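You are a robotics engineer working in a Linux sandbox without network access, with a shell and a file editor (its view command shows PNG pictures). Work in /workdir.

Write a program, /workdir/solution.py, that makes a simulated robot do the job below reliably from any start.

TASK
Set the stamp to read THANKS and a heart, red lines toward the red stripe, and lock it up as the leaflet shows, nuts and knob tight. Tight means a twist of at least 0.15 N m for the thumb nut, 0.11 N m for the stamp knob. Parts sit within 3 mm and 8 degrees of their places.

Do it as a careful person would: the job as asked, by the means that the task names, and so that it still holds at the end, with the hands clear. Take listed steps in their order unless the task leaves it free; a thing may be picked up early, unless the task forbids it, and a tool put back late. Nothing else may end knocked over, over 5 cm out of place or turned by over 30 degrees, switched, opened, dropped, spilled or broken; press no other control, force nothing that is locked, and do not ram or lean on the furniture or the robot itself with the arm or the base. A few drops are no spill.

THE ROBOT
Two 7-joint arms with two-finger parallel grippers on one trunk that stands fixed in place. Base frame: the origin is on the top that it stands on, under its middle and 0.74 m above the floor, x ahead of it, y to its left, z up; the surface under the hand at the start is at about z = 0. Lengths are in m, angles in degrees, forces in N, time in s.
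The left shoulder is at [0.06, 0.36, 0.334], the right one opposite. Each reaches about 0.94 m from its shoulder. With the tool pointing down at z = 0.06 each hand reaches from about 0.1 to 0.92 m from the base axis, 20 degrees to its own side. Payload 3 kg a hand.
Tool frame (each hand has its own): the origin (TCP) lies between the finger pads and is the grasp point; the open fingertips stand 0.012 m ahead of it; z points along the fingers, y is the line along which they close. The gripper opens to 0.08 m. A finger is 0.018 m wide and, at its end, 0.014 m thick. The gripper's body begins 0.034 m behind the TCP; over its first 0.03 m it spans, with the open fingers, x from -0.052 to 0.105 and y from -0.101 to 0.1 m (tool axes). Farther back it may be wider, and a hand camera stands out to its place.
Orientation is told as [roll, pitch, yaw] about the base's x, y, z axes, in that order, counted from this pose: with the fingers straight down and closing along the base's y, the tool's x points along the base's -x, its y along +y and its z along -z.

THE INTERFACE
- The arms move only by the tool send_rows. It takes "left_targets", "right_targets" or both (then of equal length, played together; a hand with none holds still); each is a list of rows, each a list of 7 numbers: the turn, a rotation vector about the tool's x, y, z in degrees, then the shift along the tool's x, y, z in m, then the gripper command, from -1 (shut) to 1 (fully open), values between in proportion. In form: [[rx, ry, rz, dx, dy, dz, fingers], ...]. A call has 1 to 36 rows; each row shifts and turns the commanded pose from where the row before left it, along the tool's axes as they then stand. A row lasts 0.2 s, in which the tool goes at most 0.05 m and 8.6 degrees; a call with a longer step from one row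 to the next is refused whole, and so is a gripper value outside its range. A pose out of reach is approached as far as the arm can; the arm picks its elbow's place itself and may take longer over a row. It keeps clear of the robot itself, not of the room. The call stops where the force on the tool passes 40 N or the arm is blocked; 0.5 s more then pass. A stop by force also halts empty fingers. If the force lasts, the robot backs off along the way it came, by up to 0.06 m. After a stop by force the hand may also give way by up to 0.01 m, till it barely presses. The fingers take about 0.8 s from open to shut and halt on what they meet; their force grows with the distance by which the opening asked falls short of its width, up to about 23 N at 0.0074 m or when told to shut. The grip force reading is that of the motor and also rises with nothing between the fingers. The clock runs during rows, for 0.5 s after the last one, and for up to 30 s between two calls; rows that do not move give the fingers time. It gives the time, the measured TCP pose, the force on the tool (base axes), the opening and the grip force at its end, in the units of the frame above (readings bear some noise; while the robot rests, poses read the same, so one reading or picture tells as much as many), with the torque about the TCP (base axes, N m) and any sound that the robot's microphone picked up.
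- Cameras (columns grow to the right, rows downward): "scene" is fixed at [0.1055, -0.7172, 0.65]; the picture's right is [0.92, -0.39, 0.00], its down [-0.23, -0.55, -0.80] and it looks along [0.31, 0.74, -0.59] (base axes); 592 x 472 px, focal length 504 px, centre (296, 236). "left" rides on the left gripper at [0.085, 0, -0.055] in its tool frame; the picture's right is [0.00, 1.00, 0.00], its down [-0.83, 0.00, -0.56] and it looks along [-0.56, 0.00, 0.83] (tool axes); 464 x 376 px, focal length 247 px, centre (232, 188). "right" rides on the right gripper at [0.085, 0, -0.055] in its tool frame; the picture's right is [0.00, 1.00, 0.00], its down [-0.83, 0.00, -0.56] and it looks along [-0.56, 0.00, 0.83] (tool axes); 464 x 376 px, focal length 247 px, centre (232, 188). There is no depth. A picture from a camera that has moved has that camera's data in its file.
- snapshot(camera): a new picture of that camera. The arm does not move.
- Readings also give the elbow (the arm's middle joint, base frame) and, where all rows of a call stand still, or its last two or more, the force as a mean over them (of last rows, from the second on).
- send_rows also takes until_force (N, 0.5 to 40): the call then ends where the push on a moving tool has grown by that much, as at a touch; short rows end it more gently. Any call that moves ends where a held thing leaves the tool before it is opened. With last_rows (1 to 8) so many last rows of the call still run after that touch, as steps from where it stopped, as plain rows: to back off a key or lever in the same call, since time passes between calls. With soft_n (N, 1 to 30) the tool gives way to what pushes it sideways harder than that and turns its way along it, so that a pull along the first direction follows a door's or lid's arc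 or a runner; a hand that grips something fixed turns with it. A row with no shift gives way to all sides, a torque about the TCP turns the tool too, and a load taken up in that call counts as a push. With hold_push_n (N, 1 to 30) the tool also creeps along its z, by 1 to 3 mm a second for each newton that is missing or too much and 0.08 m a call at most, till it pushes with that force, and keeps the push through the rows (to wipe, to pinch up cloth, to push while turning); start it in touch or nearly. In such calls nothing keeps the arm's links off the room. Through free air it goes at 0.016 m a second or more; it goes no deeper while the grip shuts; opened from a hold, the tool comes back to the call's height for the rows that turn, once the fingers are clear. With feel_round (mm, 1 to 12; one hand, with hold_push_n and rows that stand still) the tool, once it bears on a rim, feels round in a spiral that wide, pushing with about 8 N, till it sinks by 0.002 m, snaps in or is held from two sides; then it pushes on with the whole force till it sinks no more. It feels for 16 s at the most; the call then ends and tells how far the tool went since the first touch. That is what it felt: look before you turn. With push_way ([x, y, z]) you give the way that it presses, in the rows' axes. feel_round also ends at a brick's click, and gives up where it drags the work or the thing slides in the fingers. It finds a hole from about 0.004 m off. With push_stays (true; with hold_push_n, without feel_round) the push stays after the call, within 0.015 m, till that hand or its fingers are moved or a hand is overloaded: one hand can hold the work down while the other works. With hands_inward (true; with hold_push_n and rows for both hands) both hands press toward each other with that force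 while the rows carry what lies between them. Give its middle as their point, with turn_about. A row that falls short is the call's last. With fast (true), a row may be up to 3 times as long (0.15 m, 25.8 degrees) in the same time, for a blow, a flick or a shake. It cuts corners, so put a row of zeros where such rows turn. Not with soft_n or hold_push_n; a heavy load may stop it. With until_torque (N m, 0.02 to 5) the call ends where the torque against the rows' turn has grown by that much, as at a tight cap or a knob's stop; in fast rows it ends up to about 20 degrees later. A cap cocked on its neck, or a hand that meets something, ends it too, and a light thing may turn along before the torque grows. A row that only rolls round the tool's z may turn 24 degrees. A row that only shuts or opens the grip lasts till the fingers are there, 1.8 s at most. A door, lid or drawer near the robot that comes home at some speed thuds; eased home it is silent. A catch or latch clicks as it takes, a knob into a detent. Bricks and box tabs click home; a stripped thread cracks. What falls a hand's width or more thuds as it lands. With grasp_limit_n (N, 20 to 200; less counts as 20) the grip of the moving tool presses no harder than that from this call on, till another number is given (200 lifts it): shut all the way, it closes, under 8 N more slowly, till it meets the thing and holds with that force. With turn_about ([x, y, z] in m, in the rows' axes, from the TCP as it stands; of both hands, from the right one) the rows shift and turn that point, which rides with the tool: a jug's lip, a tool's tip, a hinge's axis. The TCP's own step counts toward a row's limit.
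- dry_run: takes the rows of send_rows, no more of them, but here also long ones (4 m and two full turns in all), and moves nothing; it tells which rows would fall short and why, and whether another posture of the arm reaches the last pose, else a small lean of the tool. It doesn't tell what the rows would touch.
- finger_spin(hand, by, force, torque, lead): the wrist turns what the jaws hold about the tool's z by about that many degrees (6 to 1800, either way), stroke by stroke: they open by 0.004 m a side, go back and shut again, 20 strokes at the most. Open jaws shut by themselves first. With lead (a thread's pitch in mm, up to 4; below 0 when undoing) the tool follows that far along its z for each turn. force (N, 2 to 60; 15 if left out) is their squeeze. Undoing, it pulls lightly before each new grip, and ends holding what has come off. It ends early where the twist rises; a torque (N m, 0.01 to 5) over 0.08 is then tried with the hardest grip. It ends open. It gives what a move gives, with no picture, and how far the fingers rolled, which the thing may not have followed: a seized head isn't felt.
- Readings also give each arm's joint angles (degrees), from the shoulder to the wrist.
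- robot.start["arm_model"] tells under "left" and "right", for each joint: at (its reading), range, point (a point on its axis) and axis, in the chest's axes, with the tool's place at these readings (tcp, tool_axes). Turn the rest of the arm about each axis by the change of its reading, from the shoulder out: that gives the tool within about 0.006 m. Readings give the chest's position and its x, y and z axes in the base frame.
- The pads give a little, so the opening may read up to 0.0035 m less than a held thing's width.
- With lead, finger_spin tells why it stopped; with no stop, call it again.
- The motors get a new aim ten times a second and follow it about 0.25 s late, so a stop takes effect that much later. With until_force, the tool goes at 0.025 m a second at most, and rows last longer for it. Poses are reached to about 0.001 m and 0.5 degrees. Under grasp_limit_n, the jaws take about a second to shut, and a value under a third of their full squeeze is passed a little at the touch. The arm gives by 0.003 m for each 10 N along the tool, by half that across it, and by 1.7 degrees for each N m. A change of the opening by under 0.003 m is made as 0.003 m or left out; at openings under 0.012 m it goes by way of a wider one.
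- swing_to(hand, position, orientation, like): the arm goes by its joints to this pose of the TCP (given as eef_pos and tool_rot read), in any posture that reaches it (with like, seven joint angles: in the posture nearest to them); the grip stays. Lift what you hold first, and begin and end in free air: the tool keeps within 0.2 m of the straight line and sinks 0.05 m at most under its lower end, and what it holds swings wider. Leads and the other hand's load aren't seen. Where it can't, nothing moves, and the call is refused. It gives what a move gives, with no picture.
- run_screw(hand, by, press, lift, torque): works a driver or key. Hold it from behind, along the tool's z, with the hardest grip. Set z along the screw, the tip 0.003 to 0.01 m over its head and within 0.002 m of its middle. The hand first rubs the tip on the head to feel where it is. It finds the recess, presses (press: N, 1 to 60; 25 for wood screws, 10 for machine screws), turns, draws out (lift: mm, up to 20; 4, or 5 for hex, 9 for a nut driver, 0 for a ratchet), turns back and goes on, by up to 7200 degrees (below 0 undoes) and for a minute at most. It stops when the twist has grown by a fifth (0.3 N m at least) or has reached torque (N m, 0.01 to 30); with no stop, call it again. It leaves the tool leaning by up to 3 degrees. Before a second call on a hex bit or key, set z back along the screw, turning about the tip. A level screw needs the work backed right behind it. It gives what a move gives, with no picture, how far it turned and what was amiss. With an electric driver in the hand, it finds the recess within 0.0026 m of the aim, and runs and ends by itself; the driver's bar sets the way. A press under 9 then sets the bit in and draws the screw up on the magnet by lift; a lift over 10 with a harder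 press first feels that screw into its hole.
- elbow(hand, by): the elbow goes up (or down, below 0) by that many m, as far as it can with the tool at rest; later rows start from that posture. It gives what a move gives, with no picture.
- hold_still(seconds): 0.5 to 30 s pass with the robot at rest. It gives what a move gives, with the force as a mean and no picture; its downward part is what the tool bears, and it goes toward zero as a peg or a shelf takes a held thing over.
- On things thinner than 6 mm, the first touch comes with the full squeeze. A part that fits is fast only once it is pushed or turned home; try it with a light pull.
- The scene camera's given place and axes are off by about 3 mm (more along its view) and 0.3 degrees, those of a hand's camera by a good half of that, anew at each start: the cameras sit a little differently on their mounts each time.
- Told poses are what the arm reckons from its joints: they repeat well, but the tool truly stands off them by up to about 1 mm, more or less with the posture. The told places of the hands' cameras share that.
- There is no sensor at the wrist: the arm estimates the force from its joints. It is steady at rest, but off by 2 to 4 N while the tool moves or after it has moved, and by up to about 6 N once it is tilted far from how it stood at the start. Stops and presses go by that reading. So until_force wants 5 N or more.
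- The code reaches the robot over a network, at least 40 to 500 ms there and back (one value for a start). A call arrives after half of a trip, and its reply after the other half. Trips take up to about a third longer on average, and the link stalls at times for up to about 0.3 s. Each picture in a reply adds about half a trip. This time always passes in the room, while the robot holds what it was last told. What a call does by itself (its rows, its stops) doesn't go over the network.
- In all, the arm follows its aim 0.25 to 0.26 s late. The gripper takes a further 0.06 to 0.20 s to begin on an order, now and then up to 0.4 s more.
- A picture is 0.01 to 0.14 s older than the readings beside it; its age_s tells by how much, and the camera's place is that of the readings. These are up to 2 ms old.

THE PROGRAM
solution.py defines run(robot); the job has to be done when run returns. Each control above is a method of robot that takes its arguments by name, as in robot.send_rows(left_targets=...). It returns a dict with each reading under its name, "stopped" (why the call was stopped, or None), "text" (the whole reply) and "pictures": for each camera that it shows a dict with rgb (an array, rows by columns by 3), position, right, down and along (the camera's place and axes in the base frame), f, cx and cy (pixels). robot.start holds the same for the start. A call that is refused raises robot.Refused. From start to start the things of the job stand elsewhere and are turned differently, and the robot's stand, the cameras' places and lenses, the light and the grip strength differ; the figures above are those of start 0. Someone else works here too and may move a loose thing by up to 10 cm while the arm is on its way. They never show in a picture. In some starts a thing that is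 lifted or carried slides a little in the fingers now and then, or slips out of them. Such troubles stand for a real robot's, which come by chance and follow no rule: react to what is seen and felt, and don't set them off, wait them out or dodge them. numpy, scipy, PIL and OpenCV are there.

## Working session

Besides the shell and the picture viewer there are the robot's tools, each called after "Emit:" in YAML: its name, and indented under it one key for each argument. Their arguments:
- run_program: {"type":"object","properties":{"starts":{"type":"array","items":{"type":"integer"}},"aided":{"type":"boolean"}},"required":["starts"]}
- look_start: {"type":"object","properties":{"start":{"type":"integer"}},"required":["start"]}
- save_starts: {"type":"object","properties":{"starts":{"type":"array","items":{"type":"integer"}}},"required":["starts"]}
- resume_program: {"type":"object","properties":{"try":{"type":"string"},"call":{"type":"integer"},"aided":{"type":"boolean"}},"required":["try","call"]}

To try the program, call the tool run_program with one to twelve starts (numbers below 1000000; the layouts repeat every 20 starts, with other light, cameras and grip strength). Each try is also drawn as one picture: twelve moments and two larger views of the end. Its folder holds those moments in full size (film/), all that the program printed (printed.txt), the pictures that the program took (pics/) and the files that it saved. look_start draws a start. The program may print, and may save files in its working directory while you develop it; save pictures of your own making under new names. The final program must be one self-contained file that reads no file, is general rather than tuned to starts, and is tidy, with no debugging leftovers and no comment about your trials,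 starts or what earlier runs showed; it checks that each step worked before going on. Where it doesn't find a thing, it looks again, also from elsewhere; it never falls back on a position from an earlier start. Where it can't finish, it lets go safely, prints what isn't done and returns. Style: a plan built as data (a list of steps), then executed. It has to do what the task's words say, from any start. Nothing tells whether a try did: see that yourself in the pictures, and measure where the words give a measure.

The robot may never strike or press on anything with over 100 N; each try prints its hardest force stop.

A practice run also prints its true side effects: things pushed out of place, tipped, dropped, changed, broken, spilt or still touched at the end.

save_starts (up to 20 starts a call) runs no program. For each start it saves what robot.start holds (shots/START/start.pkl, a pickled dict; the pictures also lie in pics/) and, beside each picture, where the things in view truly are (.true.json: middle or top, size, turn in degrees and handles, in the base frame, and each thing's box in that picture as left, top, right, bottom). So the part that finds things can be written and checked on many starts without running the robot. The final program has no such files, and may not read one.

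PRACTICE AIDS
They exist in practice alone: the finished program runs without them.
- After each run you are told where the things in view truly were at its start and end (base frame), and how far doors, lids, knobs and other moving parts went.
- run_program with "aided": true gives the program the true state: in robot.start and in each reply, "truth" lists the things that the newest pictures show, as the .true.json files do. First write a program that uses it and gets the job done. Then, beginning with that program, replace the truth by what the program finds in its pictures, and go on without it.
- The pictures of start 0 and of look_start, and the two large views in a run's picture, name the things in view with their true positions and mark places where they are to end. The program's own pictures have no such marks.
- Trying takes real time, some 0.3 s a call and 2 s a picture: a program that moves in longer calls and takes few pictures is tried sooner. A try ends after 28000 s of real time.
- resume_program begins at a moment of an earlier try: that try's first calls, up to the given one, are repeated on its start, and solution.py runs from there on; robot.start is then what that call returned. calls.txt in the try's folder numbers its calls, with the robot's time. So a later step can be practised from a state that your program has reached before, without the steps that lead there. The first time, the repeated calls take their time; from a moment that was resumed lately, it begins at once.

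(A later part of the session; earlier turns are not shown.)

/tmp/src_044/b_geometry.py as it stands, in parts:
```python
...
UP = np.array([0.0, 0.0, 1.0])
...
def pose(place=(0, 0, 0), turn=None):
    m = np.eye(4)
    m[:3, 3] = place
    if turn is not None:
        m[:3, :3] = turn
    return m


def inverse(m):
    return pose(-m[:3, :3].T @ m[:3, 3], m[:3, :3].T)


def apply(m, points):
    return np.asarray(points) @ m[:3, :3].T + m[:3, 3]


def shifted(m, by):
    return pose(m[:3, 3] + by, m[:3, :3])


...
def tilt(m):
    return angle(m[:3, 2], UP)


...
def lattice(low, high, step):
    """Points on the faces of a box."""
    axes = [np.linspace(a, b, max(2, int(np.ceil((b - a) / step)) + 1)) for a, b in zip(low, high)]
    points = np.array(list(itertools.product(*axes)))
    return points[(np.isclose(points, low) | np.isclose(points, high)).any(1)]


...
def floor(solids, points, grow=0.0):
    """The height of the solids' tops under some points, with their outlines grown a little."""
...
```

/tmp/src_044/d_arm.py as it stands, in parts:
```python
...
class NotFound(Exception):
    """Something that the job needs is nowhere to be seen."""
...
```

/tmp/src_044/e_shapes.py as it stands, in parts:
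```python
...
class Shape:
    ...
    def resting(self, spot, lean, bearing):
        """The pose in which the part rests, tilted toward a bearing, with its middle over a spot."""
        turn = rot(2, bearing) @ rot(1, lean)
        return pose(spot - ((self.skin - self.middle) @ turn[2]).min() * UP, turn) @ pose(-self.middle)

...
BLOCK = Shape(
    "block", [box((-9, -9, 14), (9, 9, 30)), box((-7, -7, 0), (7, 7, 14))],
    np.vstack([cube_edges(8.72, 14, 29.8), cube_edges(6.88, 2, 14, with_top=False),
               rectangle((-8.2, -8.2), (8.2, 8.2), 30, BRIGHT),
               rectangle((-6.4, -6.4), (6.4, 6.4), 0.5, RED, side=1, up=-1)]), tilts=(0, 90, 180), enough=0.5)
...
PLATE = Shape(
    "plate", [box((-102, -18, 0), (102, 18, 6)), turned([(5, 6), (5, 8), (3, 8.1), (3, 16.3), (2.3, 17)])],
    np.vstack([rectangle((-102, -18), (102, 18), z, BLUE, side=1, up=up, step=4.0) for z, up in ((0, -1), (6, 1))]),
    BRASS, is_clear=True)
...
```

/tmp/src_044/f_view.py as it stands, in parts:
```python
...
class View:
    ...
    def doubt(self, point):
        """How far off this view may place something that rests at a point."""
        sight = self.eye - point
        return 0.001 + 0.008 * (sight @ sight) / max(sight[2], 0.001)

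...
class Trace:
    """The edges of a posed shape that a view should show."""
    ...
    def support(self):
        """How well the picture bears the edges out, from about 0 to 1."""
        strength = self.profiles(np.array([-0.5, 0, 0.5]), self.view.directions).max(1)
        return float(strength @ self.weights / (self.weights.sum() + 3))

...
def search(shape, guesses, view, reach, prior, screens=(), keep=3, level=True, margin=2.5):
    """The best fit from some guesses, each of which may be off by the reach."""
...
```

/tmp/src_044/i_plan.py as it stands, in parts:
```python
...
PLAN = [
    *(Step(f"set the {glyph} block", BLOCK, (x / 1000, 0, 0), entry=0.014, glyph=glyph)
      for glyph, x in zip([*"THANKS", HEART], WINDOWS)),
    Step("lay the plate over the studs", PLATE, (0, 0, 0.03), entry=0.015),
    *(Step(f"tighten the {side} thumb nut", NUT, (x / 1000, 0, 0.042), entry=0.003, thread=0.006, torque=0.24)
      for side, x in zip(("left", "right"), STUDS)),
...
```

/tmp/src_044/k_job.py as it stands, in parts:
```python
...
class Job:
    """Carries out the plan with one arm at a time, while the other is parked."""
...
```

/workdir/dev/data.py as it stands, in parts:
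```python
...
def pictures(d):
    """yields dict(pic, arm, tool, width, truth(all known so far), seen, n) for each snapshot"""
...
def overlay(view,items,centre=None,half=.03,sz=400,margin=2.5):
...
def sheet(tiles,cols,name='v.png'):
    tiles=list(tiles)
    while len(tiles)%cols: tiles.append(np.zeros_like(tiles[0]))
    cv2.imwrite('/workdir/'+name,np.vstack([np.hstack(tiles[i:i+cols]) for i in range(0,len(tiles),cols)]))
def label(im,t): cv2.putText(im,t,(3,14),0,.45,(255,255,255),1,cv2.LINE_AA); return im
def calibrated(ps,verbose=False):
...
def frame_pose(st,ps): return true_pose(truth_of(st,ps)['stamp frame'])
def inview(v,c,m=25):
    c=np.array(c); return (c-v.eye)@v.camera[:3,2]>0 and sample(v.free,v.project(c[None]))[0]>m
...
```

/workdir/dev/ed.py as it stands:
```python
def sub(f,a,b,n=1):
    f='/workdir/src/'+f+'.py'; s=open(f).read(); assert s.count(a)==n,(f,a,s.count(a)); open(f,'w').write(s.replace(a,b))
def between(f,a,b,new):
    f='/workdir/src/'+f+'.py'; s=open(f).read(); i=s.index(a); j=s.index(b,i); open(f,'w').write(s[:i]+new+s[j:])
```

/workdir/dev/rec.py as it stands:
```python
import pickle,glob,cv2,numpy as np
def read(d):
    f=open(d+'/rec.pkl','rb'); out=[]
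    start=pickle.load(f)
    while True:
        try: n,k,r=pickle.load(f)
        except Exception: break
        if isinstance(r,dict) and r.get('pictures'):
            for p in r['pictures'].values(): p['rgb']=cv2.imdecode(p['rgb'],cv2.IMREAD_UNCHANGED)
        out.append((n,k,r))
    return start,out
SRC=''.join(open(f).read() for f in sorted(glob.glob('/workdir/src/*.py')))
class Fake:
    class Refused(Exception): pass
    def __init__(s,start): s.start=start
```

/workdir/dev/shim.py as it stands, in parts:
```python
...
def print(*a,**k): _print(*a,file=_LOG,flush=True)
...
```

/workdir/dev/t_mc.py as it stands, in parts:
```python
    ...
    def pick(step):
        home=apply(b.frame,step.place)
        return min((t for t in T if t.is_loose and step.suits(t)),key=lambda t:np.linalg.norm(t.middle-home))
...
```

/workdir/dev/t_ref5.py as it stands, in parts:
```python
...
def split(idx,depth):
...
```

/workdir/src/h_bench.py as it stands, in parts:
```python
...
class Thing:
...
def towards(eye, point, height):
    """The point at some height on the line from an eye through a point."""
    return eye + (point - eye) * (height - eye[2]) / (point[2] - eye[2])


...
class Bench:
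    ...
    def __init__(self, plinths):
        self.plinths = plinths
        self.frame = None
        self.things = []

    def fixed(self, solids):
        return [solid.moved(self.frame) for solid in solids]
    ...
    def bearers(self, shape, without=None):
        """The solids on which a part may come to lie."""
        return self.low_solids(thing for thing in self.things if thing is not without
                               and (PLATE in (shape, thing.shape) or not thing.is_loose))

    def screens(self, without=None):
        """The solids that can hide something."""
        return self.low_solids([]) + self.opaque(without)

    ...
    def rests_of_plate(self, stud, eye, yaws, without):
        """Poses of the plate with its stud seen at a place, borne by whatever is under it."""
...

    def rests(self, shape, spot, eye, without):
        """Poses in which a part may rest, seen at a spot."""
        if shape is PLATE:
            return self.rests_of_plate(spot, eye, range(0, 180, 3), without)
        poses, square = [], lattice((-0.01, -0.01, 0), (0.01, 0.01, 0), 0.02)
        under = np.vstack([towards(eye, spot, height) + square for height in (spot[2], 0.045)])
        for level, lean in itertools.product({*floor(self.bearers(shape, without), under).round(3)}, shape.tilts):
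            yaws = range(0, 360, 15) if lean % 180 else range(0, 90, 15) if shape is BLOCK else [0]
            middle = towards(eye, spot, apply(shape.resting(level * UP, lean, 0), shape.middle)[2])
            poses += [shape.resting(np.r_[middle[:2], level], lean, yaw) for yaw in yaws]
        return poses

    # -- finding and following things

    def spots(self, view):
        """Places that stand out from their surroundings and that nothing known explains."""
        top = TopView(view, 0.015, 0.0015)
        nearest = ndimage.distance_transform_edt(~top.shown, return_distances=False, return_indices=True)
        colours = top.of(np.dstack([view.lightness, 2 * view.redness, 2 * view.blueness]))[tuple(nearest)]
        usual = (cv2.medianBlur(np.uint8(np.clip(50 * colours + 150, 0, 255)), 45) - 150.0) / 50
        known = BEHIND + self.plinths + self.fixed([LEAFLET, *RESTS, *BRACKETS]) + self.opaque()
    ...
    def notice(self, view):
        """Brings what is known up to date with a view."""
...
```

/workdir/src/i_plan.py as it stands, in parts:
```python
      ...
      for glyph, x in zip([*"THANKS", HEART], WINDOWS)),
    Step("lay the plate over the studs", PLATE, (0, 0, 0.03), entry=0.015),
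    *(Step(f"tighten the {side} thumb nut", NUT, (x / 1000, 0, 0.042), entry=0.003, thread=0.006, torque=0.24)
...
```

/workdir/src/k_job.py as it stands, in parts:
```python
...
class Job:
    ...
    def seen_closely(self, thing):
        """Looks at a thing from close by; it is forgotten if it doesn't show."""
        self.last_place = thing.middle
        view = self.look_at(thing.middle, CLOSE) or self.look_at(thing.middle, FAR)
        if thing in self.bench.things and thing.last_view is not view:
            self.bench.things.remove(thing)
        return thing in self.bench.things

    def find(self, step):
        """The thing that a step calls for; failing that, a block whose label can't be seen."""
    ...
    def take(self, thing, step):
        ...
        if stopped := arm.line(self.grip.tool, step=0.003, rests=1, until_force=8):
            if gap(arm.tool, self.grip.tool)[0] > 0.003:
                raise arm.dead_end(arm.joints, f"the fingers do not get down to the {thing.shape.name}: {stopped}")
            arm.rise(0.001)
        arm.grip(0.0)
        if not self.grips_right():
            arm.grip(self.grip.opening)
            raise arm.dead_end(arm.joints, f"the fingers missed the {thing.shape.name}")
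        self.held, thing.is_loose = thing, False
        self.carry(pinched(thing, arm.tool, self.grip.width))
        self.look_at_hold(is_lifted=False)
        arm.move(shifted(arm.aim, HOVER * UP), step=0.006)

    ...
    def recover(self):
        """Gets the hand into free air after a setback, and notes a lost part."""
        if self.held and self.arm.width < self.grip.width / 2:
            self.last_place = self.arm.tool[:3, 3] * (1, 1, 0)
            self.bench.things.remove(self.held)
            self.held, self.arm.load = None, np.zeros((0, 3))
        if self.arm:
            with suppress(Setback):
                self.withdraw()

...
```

```bash
cd /workdir; for d in runs/045_start*; do echo "== $d $(grep -m1 group $d/log.txt)"; grep -E "^(FALLEN|stopped|set the|lay the|tighten the|Traceback|looking|clearing)" $d/log.txt | grep -v "staged slip" | sed -E "s/set the //; s/ block//g; s/letter //; s/lay the plate over the studs/plate/; s/locking //; s/\.0\b//g" | cut -c1-130 | uniq -c | sed 's/^ *1 //'; done
```

```text
== runs/045_start71 group 1
FALLEN plate [ 16.   8. -12.] [('plate', [16, 83, 8], 0, 90)]
FALLEN plate [  7.  16. -11.] [('plate', [6, 58, 8], 147, 92)]
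stopped: FAILED plate no plate for it is to be found
== runs/045_start72 group 0
FALLEN T [-4. -5. 14.] [('t', [-67, -4, 29], 0, -90)]
FALLEN H [-23.  11.  15.] [('h', [-73, 130, 10], 123, -97)]
stopped: FAILED H no for it is to be found
FALLEN A [ 18. -15.  -3.] [('a', [-4, -15, 29], 0, -90)]
FALLEN N [16. 22. 10.] [('n', [-3, 44, 9], 90, -176)]
FALLEN K [-28.   6.  16.] [('k', [16, -63, 9], 90, -75)]
FALLEN S [-27.  15.  17.] [('s', [2, 66, 9], 90, 112)]
FALLEN heart [15. 24. -4.] [('heart', [76, 43, 9], 90, -90)]
== runs/045_start73 group 1
FALLEN plate [-37.   9.  -3.] [('plate', [-35, 27, 19], 51, 90)]
plate: the fingers missed the plate
      8 plate: the plate is no longer where it was
      3 plate: the plate is not to be made out in the fingers
      3 plate: the plate is no longer where it was
plate: the right hand did not arrive: stopped in row 6 (right hand): the held thing left the tool; the commanded pose is now the m
plate: the right hand did not arrive: stopped in row 8 (right hand): the held thing left the tool; the commanded pose is now the m
FALLEN plate [-21. -23. -11.] [('plate', [-21, -26, 19], 48, -90)]
      3 plate: the plate is no longer where it was
stopped: FAILED plate it failed too often
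== runs/045_start74 group 0
FALLEN T [-32.  20.  11.] [('t', [-91, 35, 10], 95, -90)]
FALLEN H [-24.  10.  16.] [('h', [-46, 40, 9], 90, -3)]
FALLEN A [-29.  16. -14.] [('a', [-43, 40, 9], 90, -107)]
FALLEN N [-0. 10.  3.] [('n', [-0, 10, 29], 0, -91)]
FALLEN K [26. 13.  5.] [('k', [49, 14, 29], 0, -89)]
FALLEN S [-14.  -8.  -5.] [('s', [56, -29, 16], 129, -21)]
S: the is no longer where it was
stopped: FAILED S no for it is to be found
FALLEN heart [ 6. 16. -1.] [('heart', [70, 2, 23], 84, -102)]
heart: the fingers do not get down to the: stopped in row 9 (right hand): the force on the tool changed by as much as was asked; t
== runs/045_start75 group 1
S: the is no longer where it was
FALLEN plate [-22. -22.  14.] [('plate', [-24, -61, 8], 147, -89)]
stopped: FAILED plate no plate for it is to be found
== runs/045_start76 group 1
FALLEN plate [-20.  14.  15.] [('plate', [-24, 54, 8], 147, -90)]
stopped: FAILED plate no plate for it is to be found
== runs/045_start77 group 1
FALLEN plate [-21. -18.  16.] [('plate', [-21, -66, 8], 147, 92)]
stopped: FAILED plate no plate for it is to be found
== runs/045_start78 group 0
FALLEN T [-4.  2. 16.] [('t', [-43, 1, 23], 90, -89)]
T: the is no longer where it was
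FALLEN H [39.  5. 12.] [('h', [-3, 5, 29], 0, -90)]
FALLEN A [-11.  -7.  16.] [('a', [3, -14, 23], 90, -45)]
FALLEN N [-16.  -7.   5.] [('n', [-38, -76, 15], 180, -31)]
FALLEN K [  2.  -2. -14.] [('k', [21, 12, 23], 90, -93)]
FALLEN S [ 2.  9. -6.] [('s', [43, 9, 29], 0, -89)]
FALLEN heart [-3. 19.  5.] [('heart', [60, 57, 15], 180, -87)]
== runs/045_start79 group 1
FALLEN plate [37. 17. -5.] [('plate', [37, 60, 8], 147, 90)]
stopped: FAILED plate no plate for it is to be found
== runs/045_start88 group 1
FALLEN plate [-32. -23.  -1.] [('plate', [-31, -65, 8], 147, 92)]
stopped: FAILED plate no plate for it is to be found
== runs/045_start89 group 0
T: the left arm did not arrive: stopped (left hand): the held thing left the tool; the commanded pose is now the measured one
H: the left arm did not arrive: stopped (left hand): the held thing left the tool; the commanded pose is now the measured one
      3 H: the chosen grip on the is not clear
FALLEN A [ 26. -10. -14.] [('a', [5, -9, 29], 0, -90)]
N: the right arm did not arrive: stopped (right hand): the held thing left the tool; the commanded pose is now the measured one
K: the left arm did not arrive: stopped (left hand): the held thing left the tool; the commanded pose is now the measured one
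FALLEN K [-7.  4. 18.] [('k', [51, -16, 23], 90, 33)]
FALLEN S [-35.  -7.   4.] [('s', [56, -98, 9], 90, -149)]
FALLEN heart [16. 24. -8.] [('heart', [79, 59, 15], 180, -90)]
heart: the is no longer where it was
      5 heart: the had to be pushed into the open
== runs/045_start90 group 0
FALLEN T [-13. -22.   1.] [('t', [-93, -31, 12], 90, -179)]
T: the chosen grip on the is not clear
FALLEN H [ -2. -11.   3.] [('h', [-45, -8, 29], 0, -92)]
FALLEN A [-19. -14.  -7.] [('a', [24, -111, 9], 90, -122)]
FALLEN N [-32.  20.  16.] [('n', [-34, 19, 29], 0, -90)]
FALLEN K [-33.  22. -14.] [('k', [-11, 42, 9], 90, -90)]
FALLEN S [-23. -10. -12.] [('s', [19, -10, 71], 1, -90)]
FALLEN heart [-4. 19. 19.] [('heart', [59, 20, 29], 2, -90)]
```

```bash
cd /workdir; for d in runs/0{18,19,20,21,22,23,24,25,26,27,28,29,30,31,32,44,45}_start*; do f=$d/log.txt; [ -f $f ] || f=$d/printed.txt; [ -f $f ] || continue; grep -E "^(set the|lay the|tighten the).*(left the tool|has slipped)" $f | sed -E "s/: the (left|right) (arm|hand) did not arrive.*/ \2/; s/set the . block/block/; s/set the heart block/block/; s/tighten the (left|right)//; s/lay the plate over the studs/plate/" | tr '\n' ';' | sed "s|^|${d#runs/} |; s|$|\n|"; done | grep -v '^$' | cut -c1-150; ls -d runs/0{18,19,20,21,22,23,24,25,26,27,28,29,30,31,32,44,45}_start* | wc -l
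```

```text
018_start0 block hand;
019_start0 block arm;
019_start13 plate arm; thumb nut hand; thumb nut hand;tighten the knob hand;
019_start9 block arm;
021_start44 block arm;
021_start45  thumb nut hand; thumb nut arm; thumb nut arm;
021_start51 plate hand;tighten the knob arm;
021_start55 tighten the knob arm;tighten the knob hand;
021_start58 tighten the knob arm;
021_start59 block arm;
022_start41  thumb nut arm;
022_start47 block arm;tighten the knob arm;
022_start55 block arm;block arm;block hand;block hand;plate hand; thumb nut hand; thumb nut hand;tighten the knob hand;
022_start58 tighten the knob arm;
022_start59  thumb nut arm;
028_start109 block arm;
028_start155 block arm;
028_start183  thumb nut hand; thumb nut arm;
028_start49 block arm;block arm;
029_start49 block arm;block arm;
029_start63 tighten the knob arm;
029_start65 block hand;
029_start67 tighten the knob arm;
029_start70 plate hand;
030_start71  thumb nut hand;tighten the knob arm;
030_start73 block arm; thumb nut hand;
030_start77 block hand;block hand;
031_start200 plate hand;
031_start209 block hand;
032_start214 block arm; thumb nut hand;
032_start217 block arm;tighten the knob hand;
032_start329 block arm;tighten the knob arm;
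032_start448 block arm; thumb nut hand;
044_start221  thumb nut hand;
044_start223 block arm;
044_start228 block hand;
044_start229 block arm;block arm;
044_start230 block arm;
045_start73 plate hand;plate hand;
045_start89 block arm;block arm;block arm;block arm;
123ls: cannot access 'runs/023_start*': No such file or directory
ls: cannot access 'runs/024_start*': No such file or directory
ls: cannot access 'runs/025_start*': No such file or directory
ls: cannot access 'runs/026_start*': No such file or directory
ls: cannot access 'runs/027_start*': No such file or directory
```

```bash
cd /workdir; cat > dev/t_slips.py <<'EOF'
import re,glob,numpy as np
rows=[]
for f in sorted(glob.glob('runs/0[1-4]*_start*/log.txt')):
    if f<'runs/018': continue
    L=open(f).read().split('\n'); step=''; pick=None; prev=None; frame=None
    for i,l in enumerate(L):
        if l.startswith('> do'): step=l[5:]
        m=re.search(r'frame \[\s*(\S+)\s+(\S+)',l)
        if l.startswith('< survey') and m: frame=np.array([float(m[1]),float(m[2])])
        m=re.match(r'  #(\d+) (\S+) \S+ t(\d+) \[(.*?)\].* w(\S+)',l)
        if not m: continue
        p=np.array([float(x) for x in m[4].split(',')]); t=int(m[3]); w=float(m[5])
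        if 'left the tool' in l and pick is not None and frame is not None:
            k='block' if 'block' in step else 'plate' if 'plate' in step else 'nut' if 'nut' in step else 'knob'
            rows.append((k,f[5:-8],t-pick[1],np.linalg.norm((p-pick[0])[:2])*1000,(p[2]-pick[0][2])*1000,(p[:2]-frame)*1000))
        if prev is not None and w<prev[2]-.003 and np.linalg.norm(p-prev[0])<.002 and w>.004: pick=(p,t)
        prev=(p,t,w)
for r in sorted(rows,key=lambda r:(r[0],r[3])): print(f'{r[0]:5s} {r[1]:14s} dt{r[2]:3d} moved{r[3]:4.0f} up{r[4]:4.0f} from frame {r[5].round()}')
EOF
python3 dev/t_slips.py
```

```text
Traceback (most recent call last):
  File "/workdir/dev/t_slips.py", line 12, in <module>
    p=np.array([float(x) for x in m[4].split(',')]); t=int(m[3]); w=float(m[5])
                                                                    ~~~~~^^^^^^
ValueError: could not convert string to float: 'as'
```

```bash
cd /workdir; sed -i 's/\\\]\.\* w(\\S+)/\\].*? w([0-9.]+)/' dev/t_slips.py; python3 dev/t_slips.py
```

```text
block 030_start77    dt  3 moved   1 up  50 from frame [-136.   85.]
block 022_start55    dt  3 moved   1 up  42 from frame [-49. 188.]
block 022_start55    dt  4 moved   1 up  50 from frame [-62.   8.]
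block 018_start0     dt  9 moved   2 up  15 from frame [-31. 229.]
block 022_start47    dt  6 moved   4 up  50 from frame [-48. -23.]
block 028_start49    dt 39 moved  16 up  56 from frame [-24. 394.]
block 028_start155   dt  6 moved  26 up  50 from frame [-136.  140.]
block 021_start44    dt  8 moved  36 up  50 from frame [-144.   13.]
block 045_start89    dt  5 moved  38 up  50 from frame [37. 61.]
block 028_start109   dt  5 moved  42 up  51 from frame [ 63. 273.]
block 045_start89    dt  6 moved  44 up  50 from frame [-102.   43.]
block 022_start55    dt  8 moved  49 up  50 from frame [27. 65.]
block 022_start55    dt  7 moved  50 up  50 from frame [18. 11.]
block 019_start0     dt  6 moved 115 up  46 from frame [-60. 132.]
block 029_start49    dt  8 moved 119 up  49 from frame [ 60. 196.]
block 028_start49    dt 11 moved 120 up 106 from frame [  8. 271.]
block 045_start89    dt  8 moved 153 up  49 from frame [-14.  25.]
block 029_start65    dt 20 moved 161 up  19 from frame [ 1. 64.]
block 030_start77    dt 16 moved 164 up  24 from frame [-49. 190.]
block 029_start49    dt  9 moved 190 up  65 from frame [-40. 203.]
block 030_start73    dt  9 moved 203 up  65 from frame [ 15. 122.]
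block 021_start59    dt 19 moved 213 up 170 from frame [  6. 139.]
block 019_start9     dt 14 moved 257 up  70 from frame [-85. 174.]
block 045_start89    dt 15 moved 266 up 126 from frame [-50. 153.]
knob  019_start13    dt  3 moved   0 up  29 from frame [ -94. -168.]
knob  021_start55    dt  3 moved   1 up  38 from frame [ -61. -178.]
knob  022_start55    dt  4 moved   1 up  51 from frame [ -49. -331.]
knob  030_start71    dt  8 moved   1 up  41 from frame [ -65. -218.]
knob  021_start51    dt  6 moved   7 up  47 from frame [ -74. -223.]
knob  038_start89    dt  6 moved  11 up  49 from frame [ -71. -115.]
knob  029_start67    dt  4 moved  41 up  64 from frame [ -17. -211.]
knob  029_start63    dt 11 moved  50 up  72 from frame [ -68. -255.]
knob  021_start58    dt 17 moved  76 up 417 from frame [  -1. -399.]
knob  022_start47    dt  5 moved  87 up  74 from frame [  -6. -167.]
knob  022_start58    dt 12 moved  87 up  71 from frame [ -65. -290.]
knob  021_start55    dt 30 moved 115 up 115 from frame [ -19. -220.]
nut   021_start45    dt  3 moved   0 up  35 from frame [ 138. -256.]
nut   019_start13    dt  3 moved   0 up  43 from frame [  78. -254.]
nut   030_start71    dt  3 moved   0 up  50 from frame [ -18. -288.]
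nut   019_start13    dt  4 moved   0 up  50 from frame [  78. -254.]
nut   022_start55    dt  3 moved   0 up  33 from frame [ 103. -299.]
nut   042_start89    dt  2 moved   0 up  42 from frame [ -35. -100.]
nut   030_start73    dt  1 moved   0 up  23 from frame [ -58. -256.]
nut   022_start55    dt  3 moved   0 up  35 from frame [ 104. -299.]
nut   043_start89    dt  6 moved  13 up  41 from frame [-106. -158.]
nut   021_start45    dt  6 moved  23 up  56 from frame [ -10. -269.]
nut   022_start41    dt  4 moved  24 up  57 from frame [ -42. -180.]
nut   028_start183   dt  5 moved  30 up  63 from frame [ -35. -163.]
nut   021_start45    dt  6 moved 132 up  84 from frame [   6. -150.]
nut   022_start59    dt  7 moved 198 up  93 from frame [  2. -89.]
nut   028_start183   dt 13 moved 230 up  16 from frame [ -51. -188.]
plate 029_start70    dt  3 moved   0 up  40 from frame [  46. -245.]
plate 021_start51    dt  4 moved   1 up  50 from frame [  77. -332.]
plate 045_start73    dt  3 moved   1 up  44 from frame [-109.   29.]
plate 022_start55    dt  4 moved   1 up  50 from frame [  46. -245.]
plate 019_start13    dt  9 moved 356 up  80 from frame [-0.  1.]
plate 045_start73    dt350 moved 389 up  47 from frame [37. 38.]
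```

```bash
cd /workdir
for s in 72 74; do f=runs/045_start$s/log.txt; n=$(grep -n -E "FALLEN set the (H|S)" $f | sed -n "$([ $s = 72 ] && echo 1 || echo 2)p" | cut -d: -f1); sed -n "$((n-4)),$((n+42))p" $f | grep -v "^< look cpu" | sed -E "s/ J\[[^]]*\]//; s/ F\[[^]]*\]//" | cut -c1-130 | head -34; echo; done
```

```text
  #97 send_rows r t173 [0.4145,-0.026,0.1007] [0.1,-0.4,90.0] w0.0  
  #98 send_rows r t174 [0.4144,-0.026,0.1006] [0.1,-0.4,90.0] w0.08  
  #99 snapshot right
  #100 snapshot scene
FALLEN set the H block [-23.  11.  15.] [('letter h block', [-73.0, 130.0, 10.0], 123, -97.0)]
set the H block: staged slip
> recover
  #101 send_rows r t176 [0.4144,-0.026,0.1006] [0.1,-0.4,90.0] w0.08  
  #102 send_rows r t176 [0.4145,-0.026,0.1006] [0.1,-0.4,90.0] w0.08  
  #103 swing_to r t179 [0.4551,-0.0254,0.1756] [0.0,24.0,0.0] w0.08 dJ1  
  #104 snapshot right
  #105 swing_to r t182 [0.494,-0.0891,0.1817] [0.1,24.0,0.1] w0.08 dJ2  
  #106 snapshot right
  #107 swing_to r t188 [0.4943,0.1011,0.1814] [0.0,23.7,0.2] w0.08 dJ2  
  #108 snapshot right
  #109 swing_to r t193 [0.314,-0.0888,0.1814] [0.0,24.0,0.2] w0.08 dJ2  
  #110 snapshot right
  #111 swing_to r t197 [0.3142,0.1002,0.1825] [0.0,23.9,0.2] w0.08 dJ1  
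  #112 snapshot right
  #113 swing_to r t201 [0.4943,-0.2806,0.182] [0.4,23.9,0.3] w0.08 dJ4  
  #114 snapshot right
  #115 swing_to r t206 [0.345,-0.2789,0.1716] [-0.2,34.1,-0.1] w0.08 dJ4  
  #116 snapshot right
  #117 swing_to r t211 [0.4751,0.2556,0.1812] [0.2,24.0,-59.9] w0.08 dJ1  
  #118 snapshot right
  #119 swing_to r t216 [0.3145,0.2907,0.1821] [0.1,24.0,0.4] w0.08 dJ2  
  #120 snapshot right
  #121 swing_to r t220 [0.4062,-0.0886,0.1818] [-1.1,26.0,0.9] w0.08 dJ1  
  #122 swing_to r t222 [0.4949,-0.4673,0.1823] [0.1,24.0,0.2] w0.08 dJ0  
  #123 snapshot right
  #124 swing_to r t227 [0.3092,-0.4884,0.1818] [0.1,24.0,-29.9] w0.08 dJ1  
  #125 snapshot right
  #126 swing_to r t233 [0.4549,-0.026,0.1761] [0.0,24.1,-0.2] w0.08 dJ1  
  #127 snapshot right

  #459 send_rows l t841 [0.3945,0.036,0.0819] [-0.3,0.1,-90.0] w0.0  
  #460 send_rows l t843 [0.3945,0.036,0.0818] [-0.3,0.1,-90.0] w0.08  
  #461 snapshot left
  #462 snapshot scene
FALLEN set the S block [-14.  -8.  -5.] [('letter s block', [56.0, -29.0, 16.0], 129, -21.0)]
set the S block: staged slip
> recover
  #463 send_rows l t844 [0.3945,0.036,0.0818] [-0.3,0.1,-90.0] w0.08  
  #464 send_rows l t845 [0.3945,0.036,0.0818] [-0.3,0.1,-90.0] w0.08  
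  #465 swing_to l t847 [0.4336,0.0376,0.1693] [0.0,24.1,-0.1] w0.08 dJ0  
  #466 snapshot left
  #467 swing_to l t850 [0.3719,0.0079,0.0982] [-0.2,-6.1,-30.0] w0.08 dJ0  
  #468 snapshot left
  #469 swing_to l t853 [0.4181,0.0098,0.0908] [0.1,24.1,0.0] w0.08 dJ0  
  #470 snapshot left
  #471 swing_to l t855 [0.4925,0.0647,0.1762] [0.0,24.0,-0.1] w0.08 dJ0  
  #472 snapshot left
  #473 swing_to l t859 [0.3116,0.0651,0.1754] [0.2,23.8,0.2] w0.08 dJ4  
  #474 snapshot left
  #475 swing_to l t862 [0.4216,0.0082,0.0909] [0.0,24.2,-0.1] w0.08 dJ0  
  #476 snapshot left
  #477 swing_to l t864 [0.4916,-0.1261,0.1757] [0.1,24.0,-0.1] w0.08 dJ1  
  #478 snapshot left
  #479 swing_to l t869 [0.3116,-0.125,0.1759] [-0.1,24.0,0.1] w0.08 dJ1  
  #480 snapshot left
  #481 swing_to l t873 [0.4923,0.2533,0.1753] [-0.2,24.1,0.0] w0.08 dJ3  
  #482 snapshot left
  #483 swing_to l t876 [0.3421,0.2544,0.1659] [-0.1,34.0,-0.1] w0.08 dJ4  
  #484 snapshot left
  #485 swing_to l t880 [0.4707,-0.2822,0.1755] [0.1,23.7,60.0] w0.08 dJ2  
  #486 snapshot left
  #487 swing_to l t884 [0.3116,-0.3156,0.1754] [0.0,23.8,-0.4] w0.08 dJ0  
  #488 snapshot left
  #489 swing_to l t889 [0.4038,0.0631,0.1761] [1.4,26.0,-1.0] w0.08 dJ1  
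```

```bash
cd /workdir; cat > dev/t_fallen.py <<'EOF'
# crops of a fallen part from the pictures after some call: RUN FROM TO NAME
from data import *
import sys
tiles=[]
for a in sys.argv[1:]:
    run,n0,n1,name=a.split(',')
    st,ps=pictures('/workdir/runs/'+run); ps=calibrated(ps); k=0
    for P in ps:
        if not int(n0)<=P['n']<=int(n1): continue
        for t in P['seen']:
            if name in t['name'] and inview(P['view'],t['centre'],10) and k<8:
                k+=1; tiles.append(label(overlay(P['view'],[],np.array(t['centre']),.035,240),f"{P['n']} t{t['tilt']}"))
sheet(tiles,8 if len(tiles)>8 else 4)
EOF
sed -n 20,60p dev/data.py; cd dev; python3 t_fallen.py "045_start72,99,160,letter h" "045_start74,461,520,letter s"
```

```text
    M=np.array([[k,0,sz/2-uv[0]*k+.5*k-.5],[0,k,sz/2-uv[1]*k+.5*k-.5]])
    im=cv2.warpAffine(view.rgb,M,(sz,sz),flags=cv2.INTER_CUBIC)
    im=np.clip(im*(225/max(np.percentile(im,99),.2)),0,255).astype(np.uint8)[:,:,::-1].copy()
    col=[(0,255,255),(255,255,0),(255,0,255),(0,255,0),(255,0,0),(0,0,255)]
    for it in items:
        t=Trace(view,it[0],it[1],it[2] if len(it)>2 else (),margin)
        for p,c in zip((t.pixels-uv)*k+sz/2-.5,t.cues): cv2.circle(im,(int(p[0]*8),int(p[1]*8)),10,col[c],-1,cv2.LINE_AA,3)
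    return im
def sheet(tiles,cols,name='v.png'):
    tiles=list(tiles)
    while len(tiles)%cols: tiles.append(np.zeros_like(tiles[0]))
    cv2.imwrite('/workdir/'+name,np.vstack([np.hstack(tiles[i:i+cols]) for i in range(0,len(tiles),cols)]))
def label(im,t): cv2.putText(im,t,(3,14),0,.45,(255,255,255),1,cv2.LINE_AA); return im
def calibrated(ps,verbose=False):
    mounts={}
    for a in('left','right'):
        Q=[P for P in ps if P['arm']==a and P['width']>.07][:3]
        if not Q: continue
        offs=[]
        for P in Q:
            v=View(P['pic'],P['tool'],P['mount'],P['width']); sh=pads_shape(P['width'])
            at,s=search(sh,[shifted(v.tool,d*v.camera[:3,2]) for d in np.arange(-.01,.0101,.0005)],v,.005,leeway(4,.001),level=False,margin=0)
            offs.append(np.r_[(inverse(v.tool)@at)[:3,3],s/1000])
        if verbose: print(Q[0]['dir'][-7:],a,(np.array(offs)*1000).round(2).tolist())
        mounts[a]=shifted(Q[0]['mount'],-np.median(offs,0)[:3])
    for P in ps: P['view']=View(P['pic'],P['tool'],mounts.get(P['arm'],P['mount']),P['width'])
    return ps
def truth_of(st,ps):
    K={}
    for t in st.get('truth',[])+[t for P in ps for t in P['seen']]: K.setdefault(t['name']+(str(round(t['centre'][1],1)) if 'nut' in t['name'] else ''),t)
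    return K
def true_pose(t):
    c=t['centre']; z=t['foot_top_z'][0]
    return pose((c[0],c[1],z),rot(2,t['yaw']))
def frame_pose(st,ps): return true_pose(truth_of(st,ps)['stamp frame'])
def inview(v,c,m=25):
    c=np.array(c); return (c-v.eye)@v.camera[:3,2]>0 and sample(v.free,v.project(c[None]))[0]>m
def state(name,n):
    S=pickle.load(open(f'/tmp/state_{name}_{n}.pkl','rb')); job=Job(Fake(S['start'])); job.arms[0].readings.update(S['readings']); SH={s.name:s for s in(BLOCK,NUT,KNOB,PLATE)}
    for a,m in zip(job.arms,S['mounts']): a.mount=m; a.aim=a.tool; job.arm=a if a.name==S['arm'] else job.arm
    job.bench.frame=S['frame']; job.bench.things=[Thing(**dict(t,shape=SH[t['shape']])) for t in S['things']]
```

View /workdir/v.png

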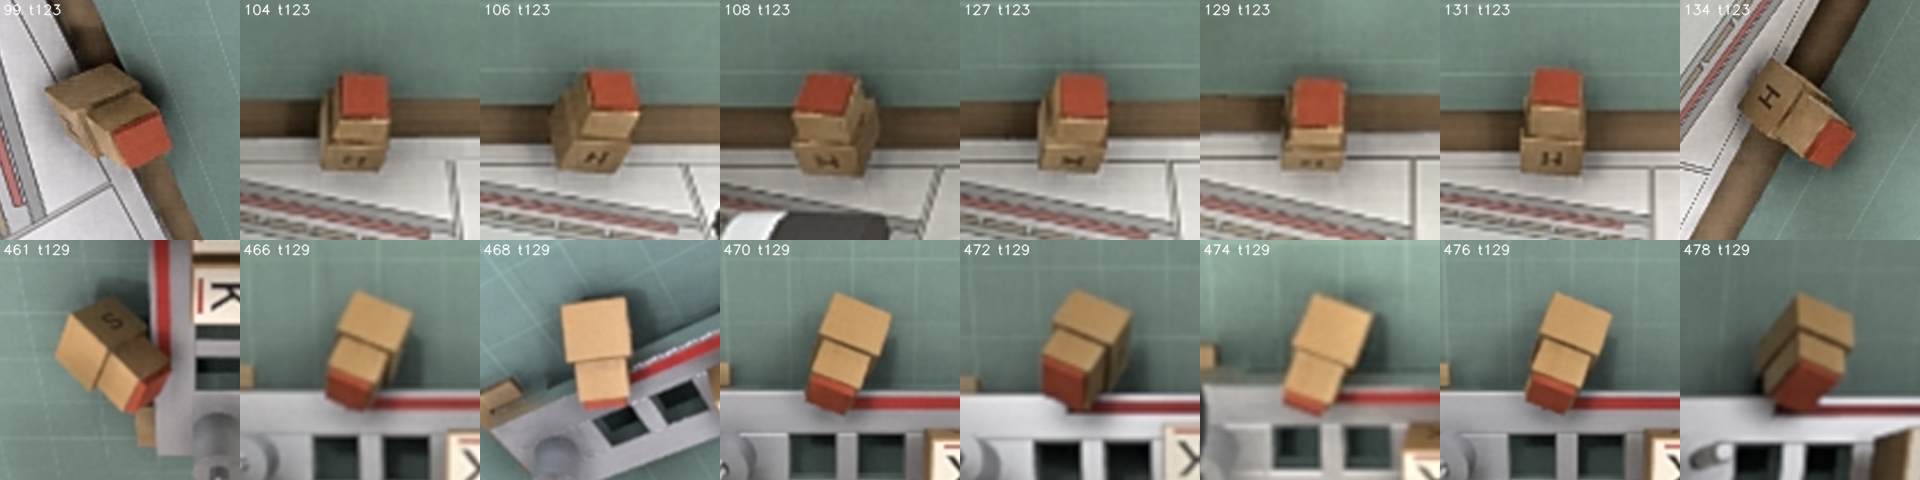

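```bash
cd /workdir; cp -r src /tmp/src_045; python3 - <<'EOF'
import sys;sys.path.insert(0,'dev')
from ed import *
between('h_bench',"    def rests(self, shape, spot, eye, without):","    # -- finding and following",'''    def rests(self, shape, spot, eye, without):
        """Poses in which a part may rest, seen at a spot; after an upset, also propped up on a step."""
        if shape is PLATE:
            return self.rests_of_plate(spot, eye, range(0, 180, 3), without)
        poses, square = [], lattice((-0.01, -0.01, 0), (0.01, 0.01, 0), 0.02)
        under = np.vstack([towards(eye, spot, height) + square for height in (spot[2], 0.045)])
        levels = sorted({*floor(self.bearers(shape, without), under).round(3)})
        propped = itertools.product(levels[:-1], range(18, 180, 18)) if self.is_upset else []
        for level, lean in [*itertools.product(levels, shape.tilts), *propped]:
            yaws = range(0, 360, 15) if lean % 180 else range(0, 90, 15) if shape is BLOCK else [0]
            middle = towards(eye, spot, apply(shape.resting(level * UP, lean, 0), shape.middle)[2])
            poses += [shape.resting(np.r_[middle[:2], level], lean, yaw) for yaw in yaws]
        return poses

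''')
sub('h_bench',"        self.things = []\n","        self.things = []\n        self.is_upset = False\n")
EOF
cat > dev/t_prop.py <<'EOF'
# RUN,FROM,TO,NAME: what a fresh notice() makes of a fallen part in each picture, plain and upset
from data import *
import sys,time
def bench_at(st,ps,n0):
    job=Job(Fake(st)); b=job.bench; b.frame=frame_pose(st,ps); K={}
    for P in ps:
        if P['n']<=n0:
            for t in P['seen']: K[t['name']+(str(np.round(t['centre'],2)) if 'nut' in t['name'] and t['centre'][2]>.04 else '')]=t
    fixed=[]
    for step in PLAN:
        at=shifted(b.frame@pose(step.place),-step.thread*UP)
        if any(step.shape.name in t['name'] and 'frame' not in t['name'] and np.linalg.norm(apply(at,step.shape.middle)-t['centre'])<.004 for t in K.values()): fixed.append(Thing(step.shape,at,.001,step.glyph,1.0,False))
    return b,fixed
if __name__=='__main__':
  for a in sys.argv[1:]:
    run,n0,n1,name=a.split(',')
    st,ps=pictures('/workdir/runs/'+run); ps=calibrated(ps); b,fixed=bench_at(st,ps,int(n0)); k=0
    print(run,'fixed',len(fixed))
    for P in ps:
        if not int(n0)<=P['n']<=int(n1): continue
        for t in P['seen']:
            if name in t['name'] and inview(P['view'],t['centre'],10) and k<9 and not any(np.linalg.norm(f.middle-t['centre'])<.004 for f in fixed):
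                k+=1; out=[]
                for up in (False,True):
                    b.things=list(fixed); b.is_upset=up; t0=time.process_time(); b.notice(P['view'])
                    new=b.things[len(fixed):]
                    near=[f"{x.shape.name} e{((x.middle-t['centre'])*1000).round().astype(int)} t{tilt(x.at):.0f} s{Trace(P['view'],x.shape,x.at,b.screens(x)).support():.2f}" for x in new if np.linalg.norm(x.middle-t['centre'])<.03]
                    false=[f"{x.shape.name}{x.middle.round(2)}t{tilt(x.at):.0f}" for x in new if min(np.linalg.norm(x.middle-u['centre']) for Q in ps if abs(Q['n']-P['n'])<60 for u in Q['seen'])>.02]
                    out.append(f"{near} {'FALSE'+str(false) if false else ''} {time.process_time()-t0:.1f}s")
                print(' ',P['n'],f"t{t['tilt']} d{np.linalg.norm(P['view'].eye-t['centre']):.2f}",*out,sep=' | ')
EOF
cd dev; OMP_NUM_THREADS=1 python3 t_prop.py "045_start72,99,160,letter h" "045_start74,461,520,letter s"
```

```text
045_start72 fixed 1
  | 99 | t123 d0.21 | []  1.6s | []  1.5s
  | 104 | t123 d0.28 | []  1.8s | ['block e[ 0 -1  0] t124 s0.79']  4.9s
  | 106 | t123 d0.28 | []  3.0s | ['block e[ 0 -1  0] t125 s0.73']  8.5s
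  | 108 | t123 d0.29 | []  1.9s | ['block e[ 1 -2  0] t124 s0.68']  5.8s
  | 127 | t123 d0.28 | []  2.0s | ['block e[ 0 -1  0] t124 s0.74']  5.4s
  | 129 | t123 d0.31 | []  1.6s | ['block e[ 0 -1  0] t124 s0.74']  3.1s
  | 131 | t123 d0.25 | ['block e[-12   2   5] t180 s0.57']  2.7s | ['block e[ 0 -1  0] t125 s0.78']  9.8s
  | 134 | t123 d0.16 | ['block e[-8  0  5] t180 s0.60']  1.3s | ['block e[0 0 0] t125 s0.80']  5.0s
  | 138 | t123 d0.30 | []  3.5s | ['block e[-1 -2  0] t126 s0.69']  9.7s
045_start74 fixed 5
  | 461 | t129 d0.17 | []  1.3s | ['block e[-1  2  1] t129 s0.69']  4.7s
  | 466 | t129 d0.24 | ['block e[-6  2 -7] t90 s0.61']  2.4s | ['block e[-6  2 -7] t90 s0.61']  5.3s
  | 468 | t129 d0.16 | ['block e[-18   9  -1] t0 s0.57']  1.0s | ['block e[-18   9  -1] t0 s0.57']  1.0s
  | 470 | t129 d0.16 | ['block e[-4  2 -7] t90 s0.63']  1.2s | ['block e[-4  2 -7] t90 s0.63']  1.2s
  | 472 | t129 d0.26 | []  3.3s | ['block e[-1  1  1] t129 s0.74']  10.0s
  | 474 | t129 d0.28 | ['block e[-15   7  -1] t0 s0.57']  1.0s | ['block e[-15   7  -1] t0 s0.57']  1.1s
  | 476 | t129 d0.16 | ['block e[-4  3 -7] t90 s0.64']  1.2s | ['block e[-4  3 -7] t90 s0.64']  1.2s
  | 478 | t129 d0.29 | []  5.9s | ['block e[0 1 1] t129 s0.75']  15.3s
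  | 495 | t129 d0.16 | ['block e[-4  3 -7] t90 s0.68']  1.3s | ['block e[-4  3 -7] t90 s0.68']  1.2s
```

```bash
cd /workdir; python3 - <<'EOF'
import sys;sys.path.insert(0,'dev')
from ed import *
sub('h_bench',"""        poses, square = [], lattice((-0.01, -0.01, 0), (0.01, 0.01, 0), 0.02)
        under = np.vstack([towards(eye, spot, height) + square for height in (spot[2], 0.045)])
""","""        poses, half = [], np.array([1, 1, 0]) * (0.025 if self.is_upset else 0.01)
        under = np.vstack([towards(eye, spot, height) + lattice(-half, half, 0.02) for height in (spot[2], 0.045)])
""")
sub('k_job',"""                    return thing
        raise NotFound(f"no {step.shape.name}""","""                    return thing
            self.bench.is_upset = True
        raise NotFound(f"no {step.shape.name}""")
sub('k_job',"""        self.held, thing.is_loose = thing, False
""","""        self.held, thing.is_loose, self.bench.is_upset = thing, False, False
""")
sub('k_job',"""            self.held, self.arm.load = None, np.zeros((0, 3))
        if self.arm:
""","""            self.held, self.arm.load = None, np.zeros((0, 3))
        self.bench.is_upset = not self.held
        if self.arm:
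""")
EOF
cd dev; OMP_NUM_THREADS=1 python3 t_prop.py "045_start74,461,520,letter s" "045_start74,100,130,letter t" | cut -c1-150
```

```text
045_start74 fixed 5
  | 461 | t129 d0.17 | []  1.4s | ['block e[-1  2  1] t129 s0.69'] FALSE['block[0.39 0.13 0.05]t15'] 10.7s
  | 466 | t129 d0.24 | ['block e[-6  2 -7] t90 s0.61']  2.3s | ['block e[-1  1  0] t128 s0.77']  11.7s
  | 468 | t129 d0.16 | ['block e[-18   9  -1] t0 s0.57']  1.0s | ['block e[-2  1  0] t125 s0.85']  2.2s
  | 470 | t129 d0.16 | ['block e[-4  2 -7] t90 s0.63']  1.2s | ['block e[-1  1  0] t129 s0.79']  6.1s
  | 472 | t129 d0.26 | []  3.4s | ['block e[-1  1  1] t129 s0.74']  12.5s
  | 474 | t129 d0.28 | ['block e[-15   7  -1] t0 s0.57']  1.0s | ['block e[-2  2 -3] t109 s0.72']  1.6s
  | 476 | t129 d0.16 | ['block e[-4  3 -7] t90 s0.64']  1.3s | ['block e[-1  1  0] t129 s0.81']  5.7s
  | 478 | t129 d0.29 | []  5.8s | ['block e[0 1 1] t129 s0.75']  26.3s
  | 495 | t129 d0.16 | ['block e[-4  3 -7] t90 s0.68']  1.2s | ['block e[-1  1  0] t129 s0.78']  5.6s
045_start74 fixed 0
  | 103 | t0 d0.16 | ['block e[-1  0  0] t0 s0.92']  0.7s | ['block e[-1  0  0] t0 s0.92']  1.2s
  | 105 | t0 d0.14 | ['block e[0 0 0] t0 s0.85']  0.3s | ['block e[0 0 0] t0 s0.85']  0.3s
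  | 110 | t0 d0.11 | ['block e[ 0 -1  0] t0 s0.59']  0.2s | ['block e[ 0 -1  0] t0 s0.59']  0.2s
  | 112 | t0 d0.11 | []  0.5s | []  1.4s
  | 114 | t0 d0.11 | []  0.4s | []  1.4s
  | 122 | t0 d0.16 | ['block e[0 0 0] t0 s0.92']  0.9s | ['block e[0 0 0] t0 s0.92']  1.5s
  | 124 | t0 d0.15 | ['block e[1 1 0] t0 s0.84']  0.5s | ['block e[1 1 0] t0 s0.84']  1.3s
  | 129 | t0 d0.11 | ['block e[0 0 0] t0 s0.56']  0.4s | ['block e[0 0 0] t0 s0.56']  0.3s
```

```bash
cd /workdir; sed -i "s/false=\[f\"{x.shape.name}{x.middle.round(2)}t{tilt(x.at):.0f}\"/false=[f\"{x.shape.name}{x.middle.round(2)}t{tilt(x.at):.0f} s{Trace(P['view'],x.shape,x.at,b.screens(x)).support():.2f} sh{Trace(P['view'],x.shape,x.at,b.screens(x)).share:.2f}\"/" dev/t_prop.py
cat > dev/t_false.py <<'EOF'
# false things that notice() makes up in upset mode, over the pictures of a run
from t_prop import *
for a in sys.argv[1:]:
    run,n0,n1,every=a.split(',')
    st,ps=pictures('/workdir/runs/'+run); ps=calibrated(ps); n=0; T=0
    for P in [P for P in ps if int(n0)<=P['n']<=int(n1) and P['width']>.07][::int(every)]:
        b,fixed=bench_at(st,ps,P['n']); b.things=list(fixed); b.is_upset=True; t0=time.process_time(); b.notice(P['view']); n+=1; T+=time.process_time()-t0
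        for x in b.things[len(fixed):]:
            d=min(np.linalg.norm(x.middle-u['centre']) for Q in ps if abs(Q['n']-P['n'])<10 for u in Q['seen'] if 'frame' not in u['name'])
            if d>.006:
                tr=Trace(P['view'],x.shape,x.at,b.screens(x))
                print(run,P['n'],x.shape.name,(apply(inverse(b.frame),x.middle)*1000).round(),f"off{d*1000:.0f} t{tilt(x.at):.0f} s{tr.support():.2f} sh{tr.share:.2f} doubt{P['view'].doubt(x.middle)*1000:.1f}",flush=True)
    print(run,n,'pictures',round(T/n,1),'s each')
EOF
cd dev; (OMP_NUM_THREADS=1 python3 t_false.py 045_start74,0,750,3 > /tmp/f1.txt &  OMP_NUM_THREADS=1 python3 t_false.py 045_start78,0,650,3 > /tmp/f2.txt; wait); cat /tmp/f1.txt /tmp/f2.txt
```

```text
Still running in the background as job /tmp/bash_jobs.1000/eee054827bee (pid 14727).
```

```bash
sleep 120; cat /tmp/f1.txt /tmp/f2.txt
```

```text
045_start74 170 block [-47.  37.  15.] off6 t54 s0.68 sh1.00 doubt2.8
045_start78 160 block [-4. 23. 16.] off22 t36 s0.81 sh1.00 doubt3.9
045_start78 350 block [-25.   7.  47.] off33 t36 s0.54 sh0.52 doubt4.6
045_start78 553 block [61. 14. 34.] off30 t17 s0.52 sh1.00 doubt2.8
```

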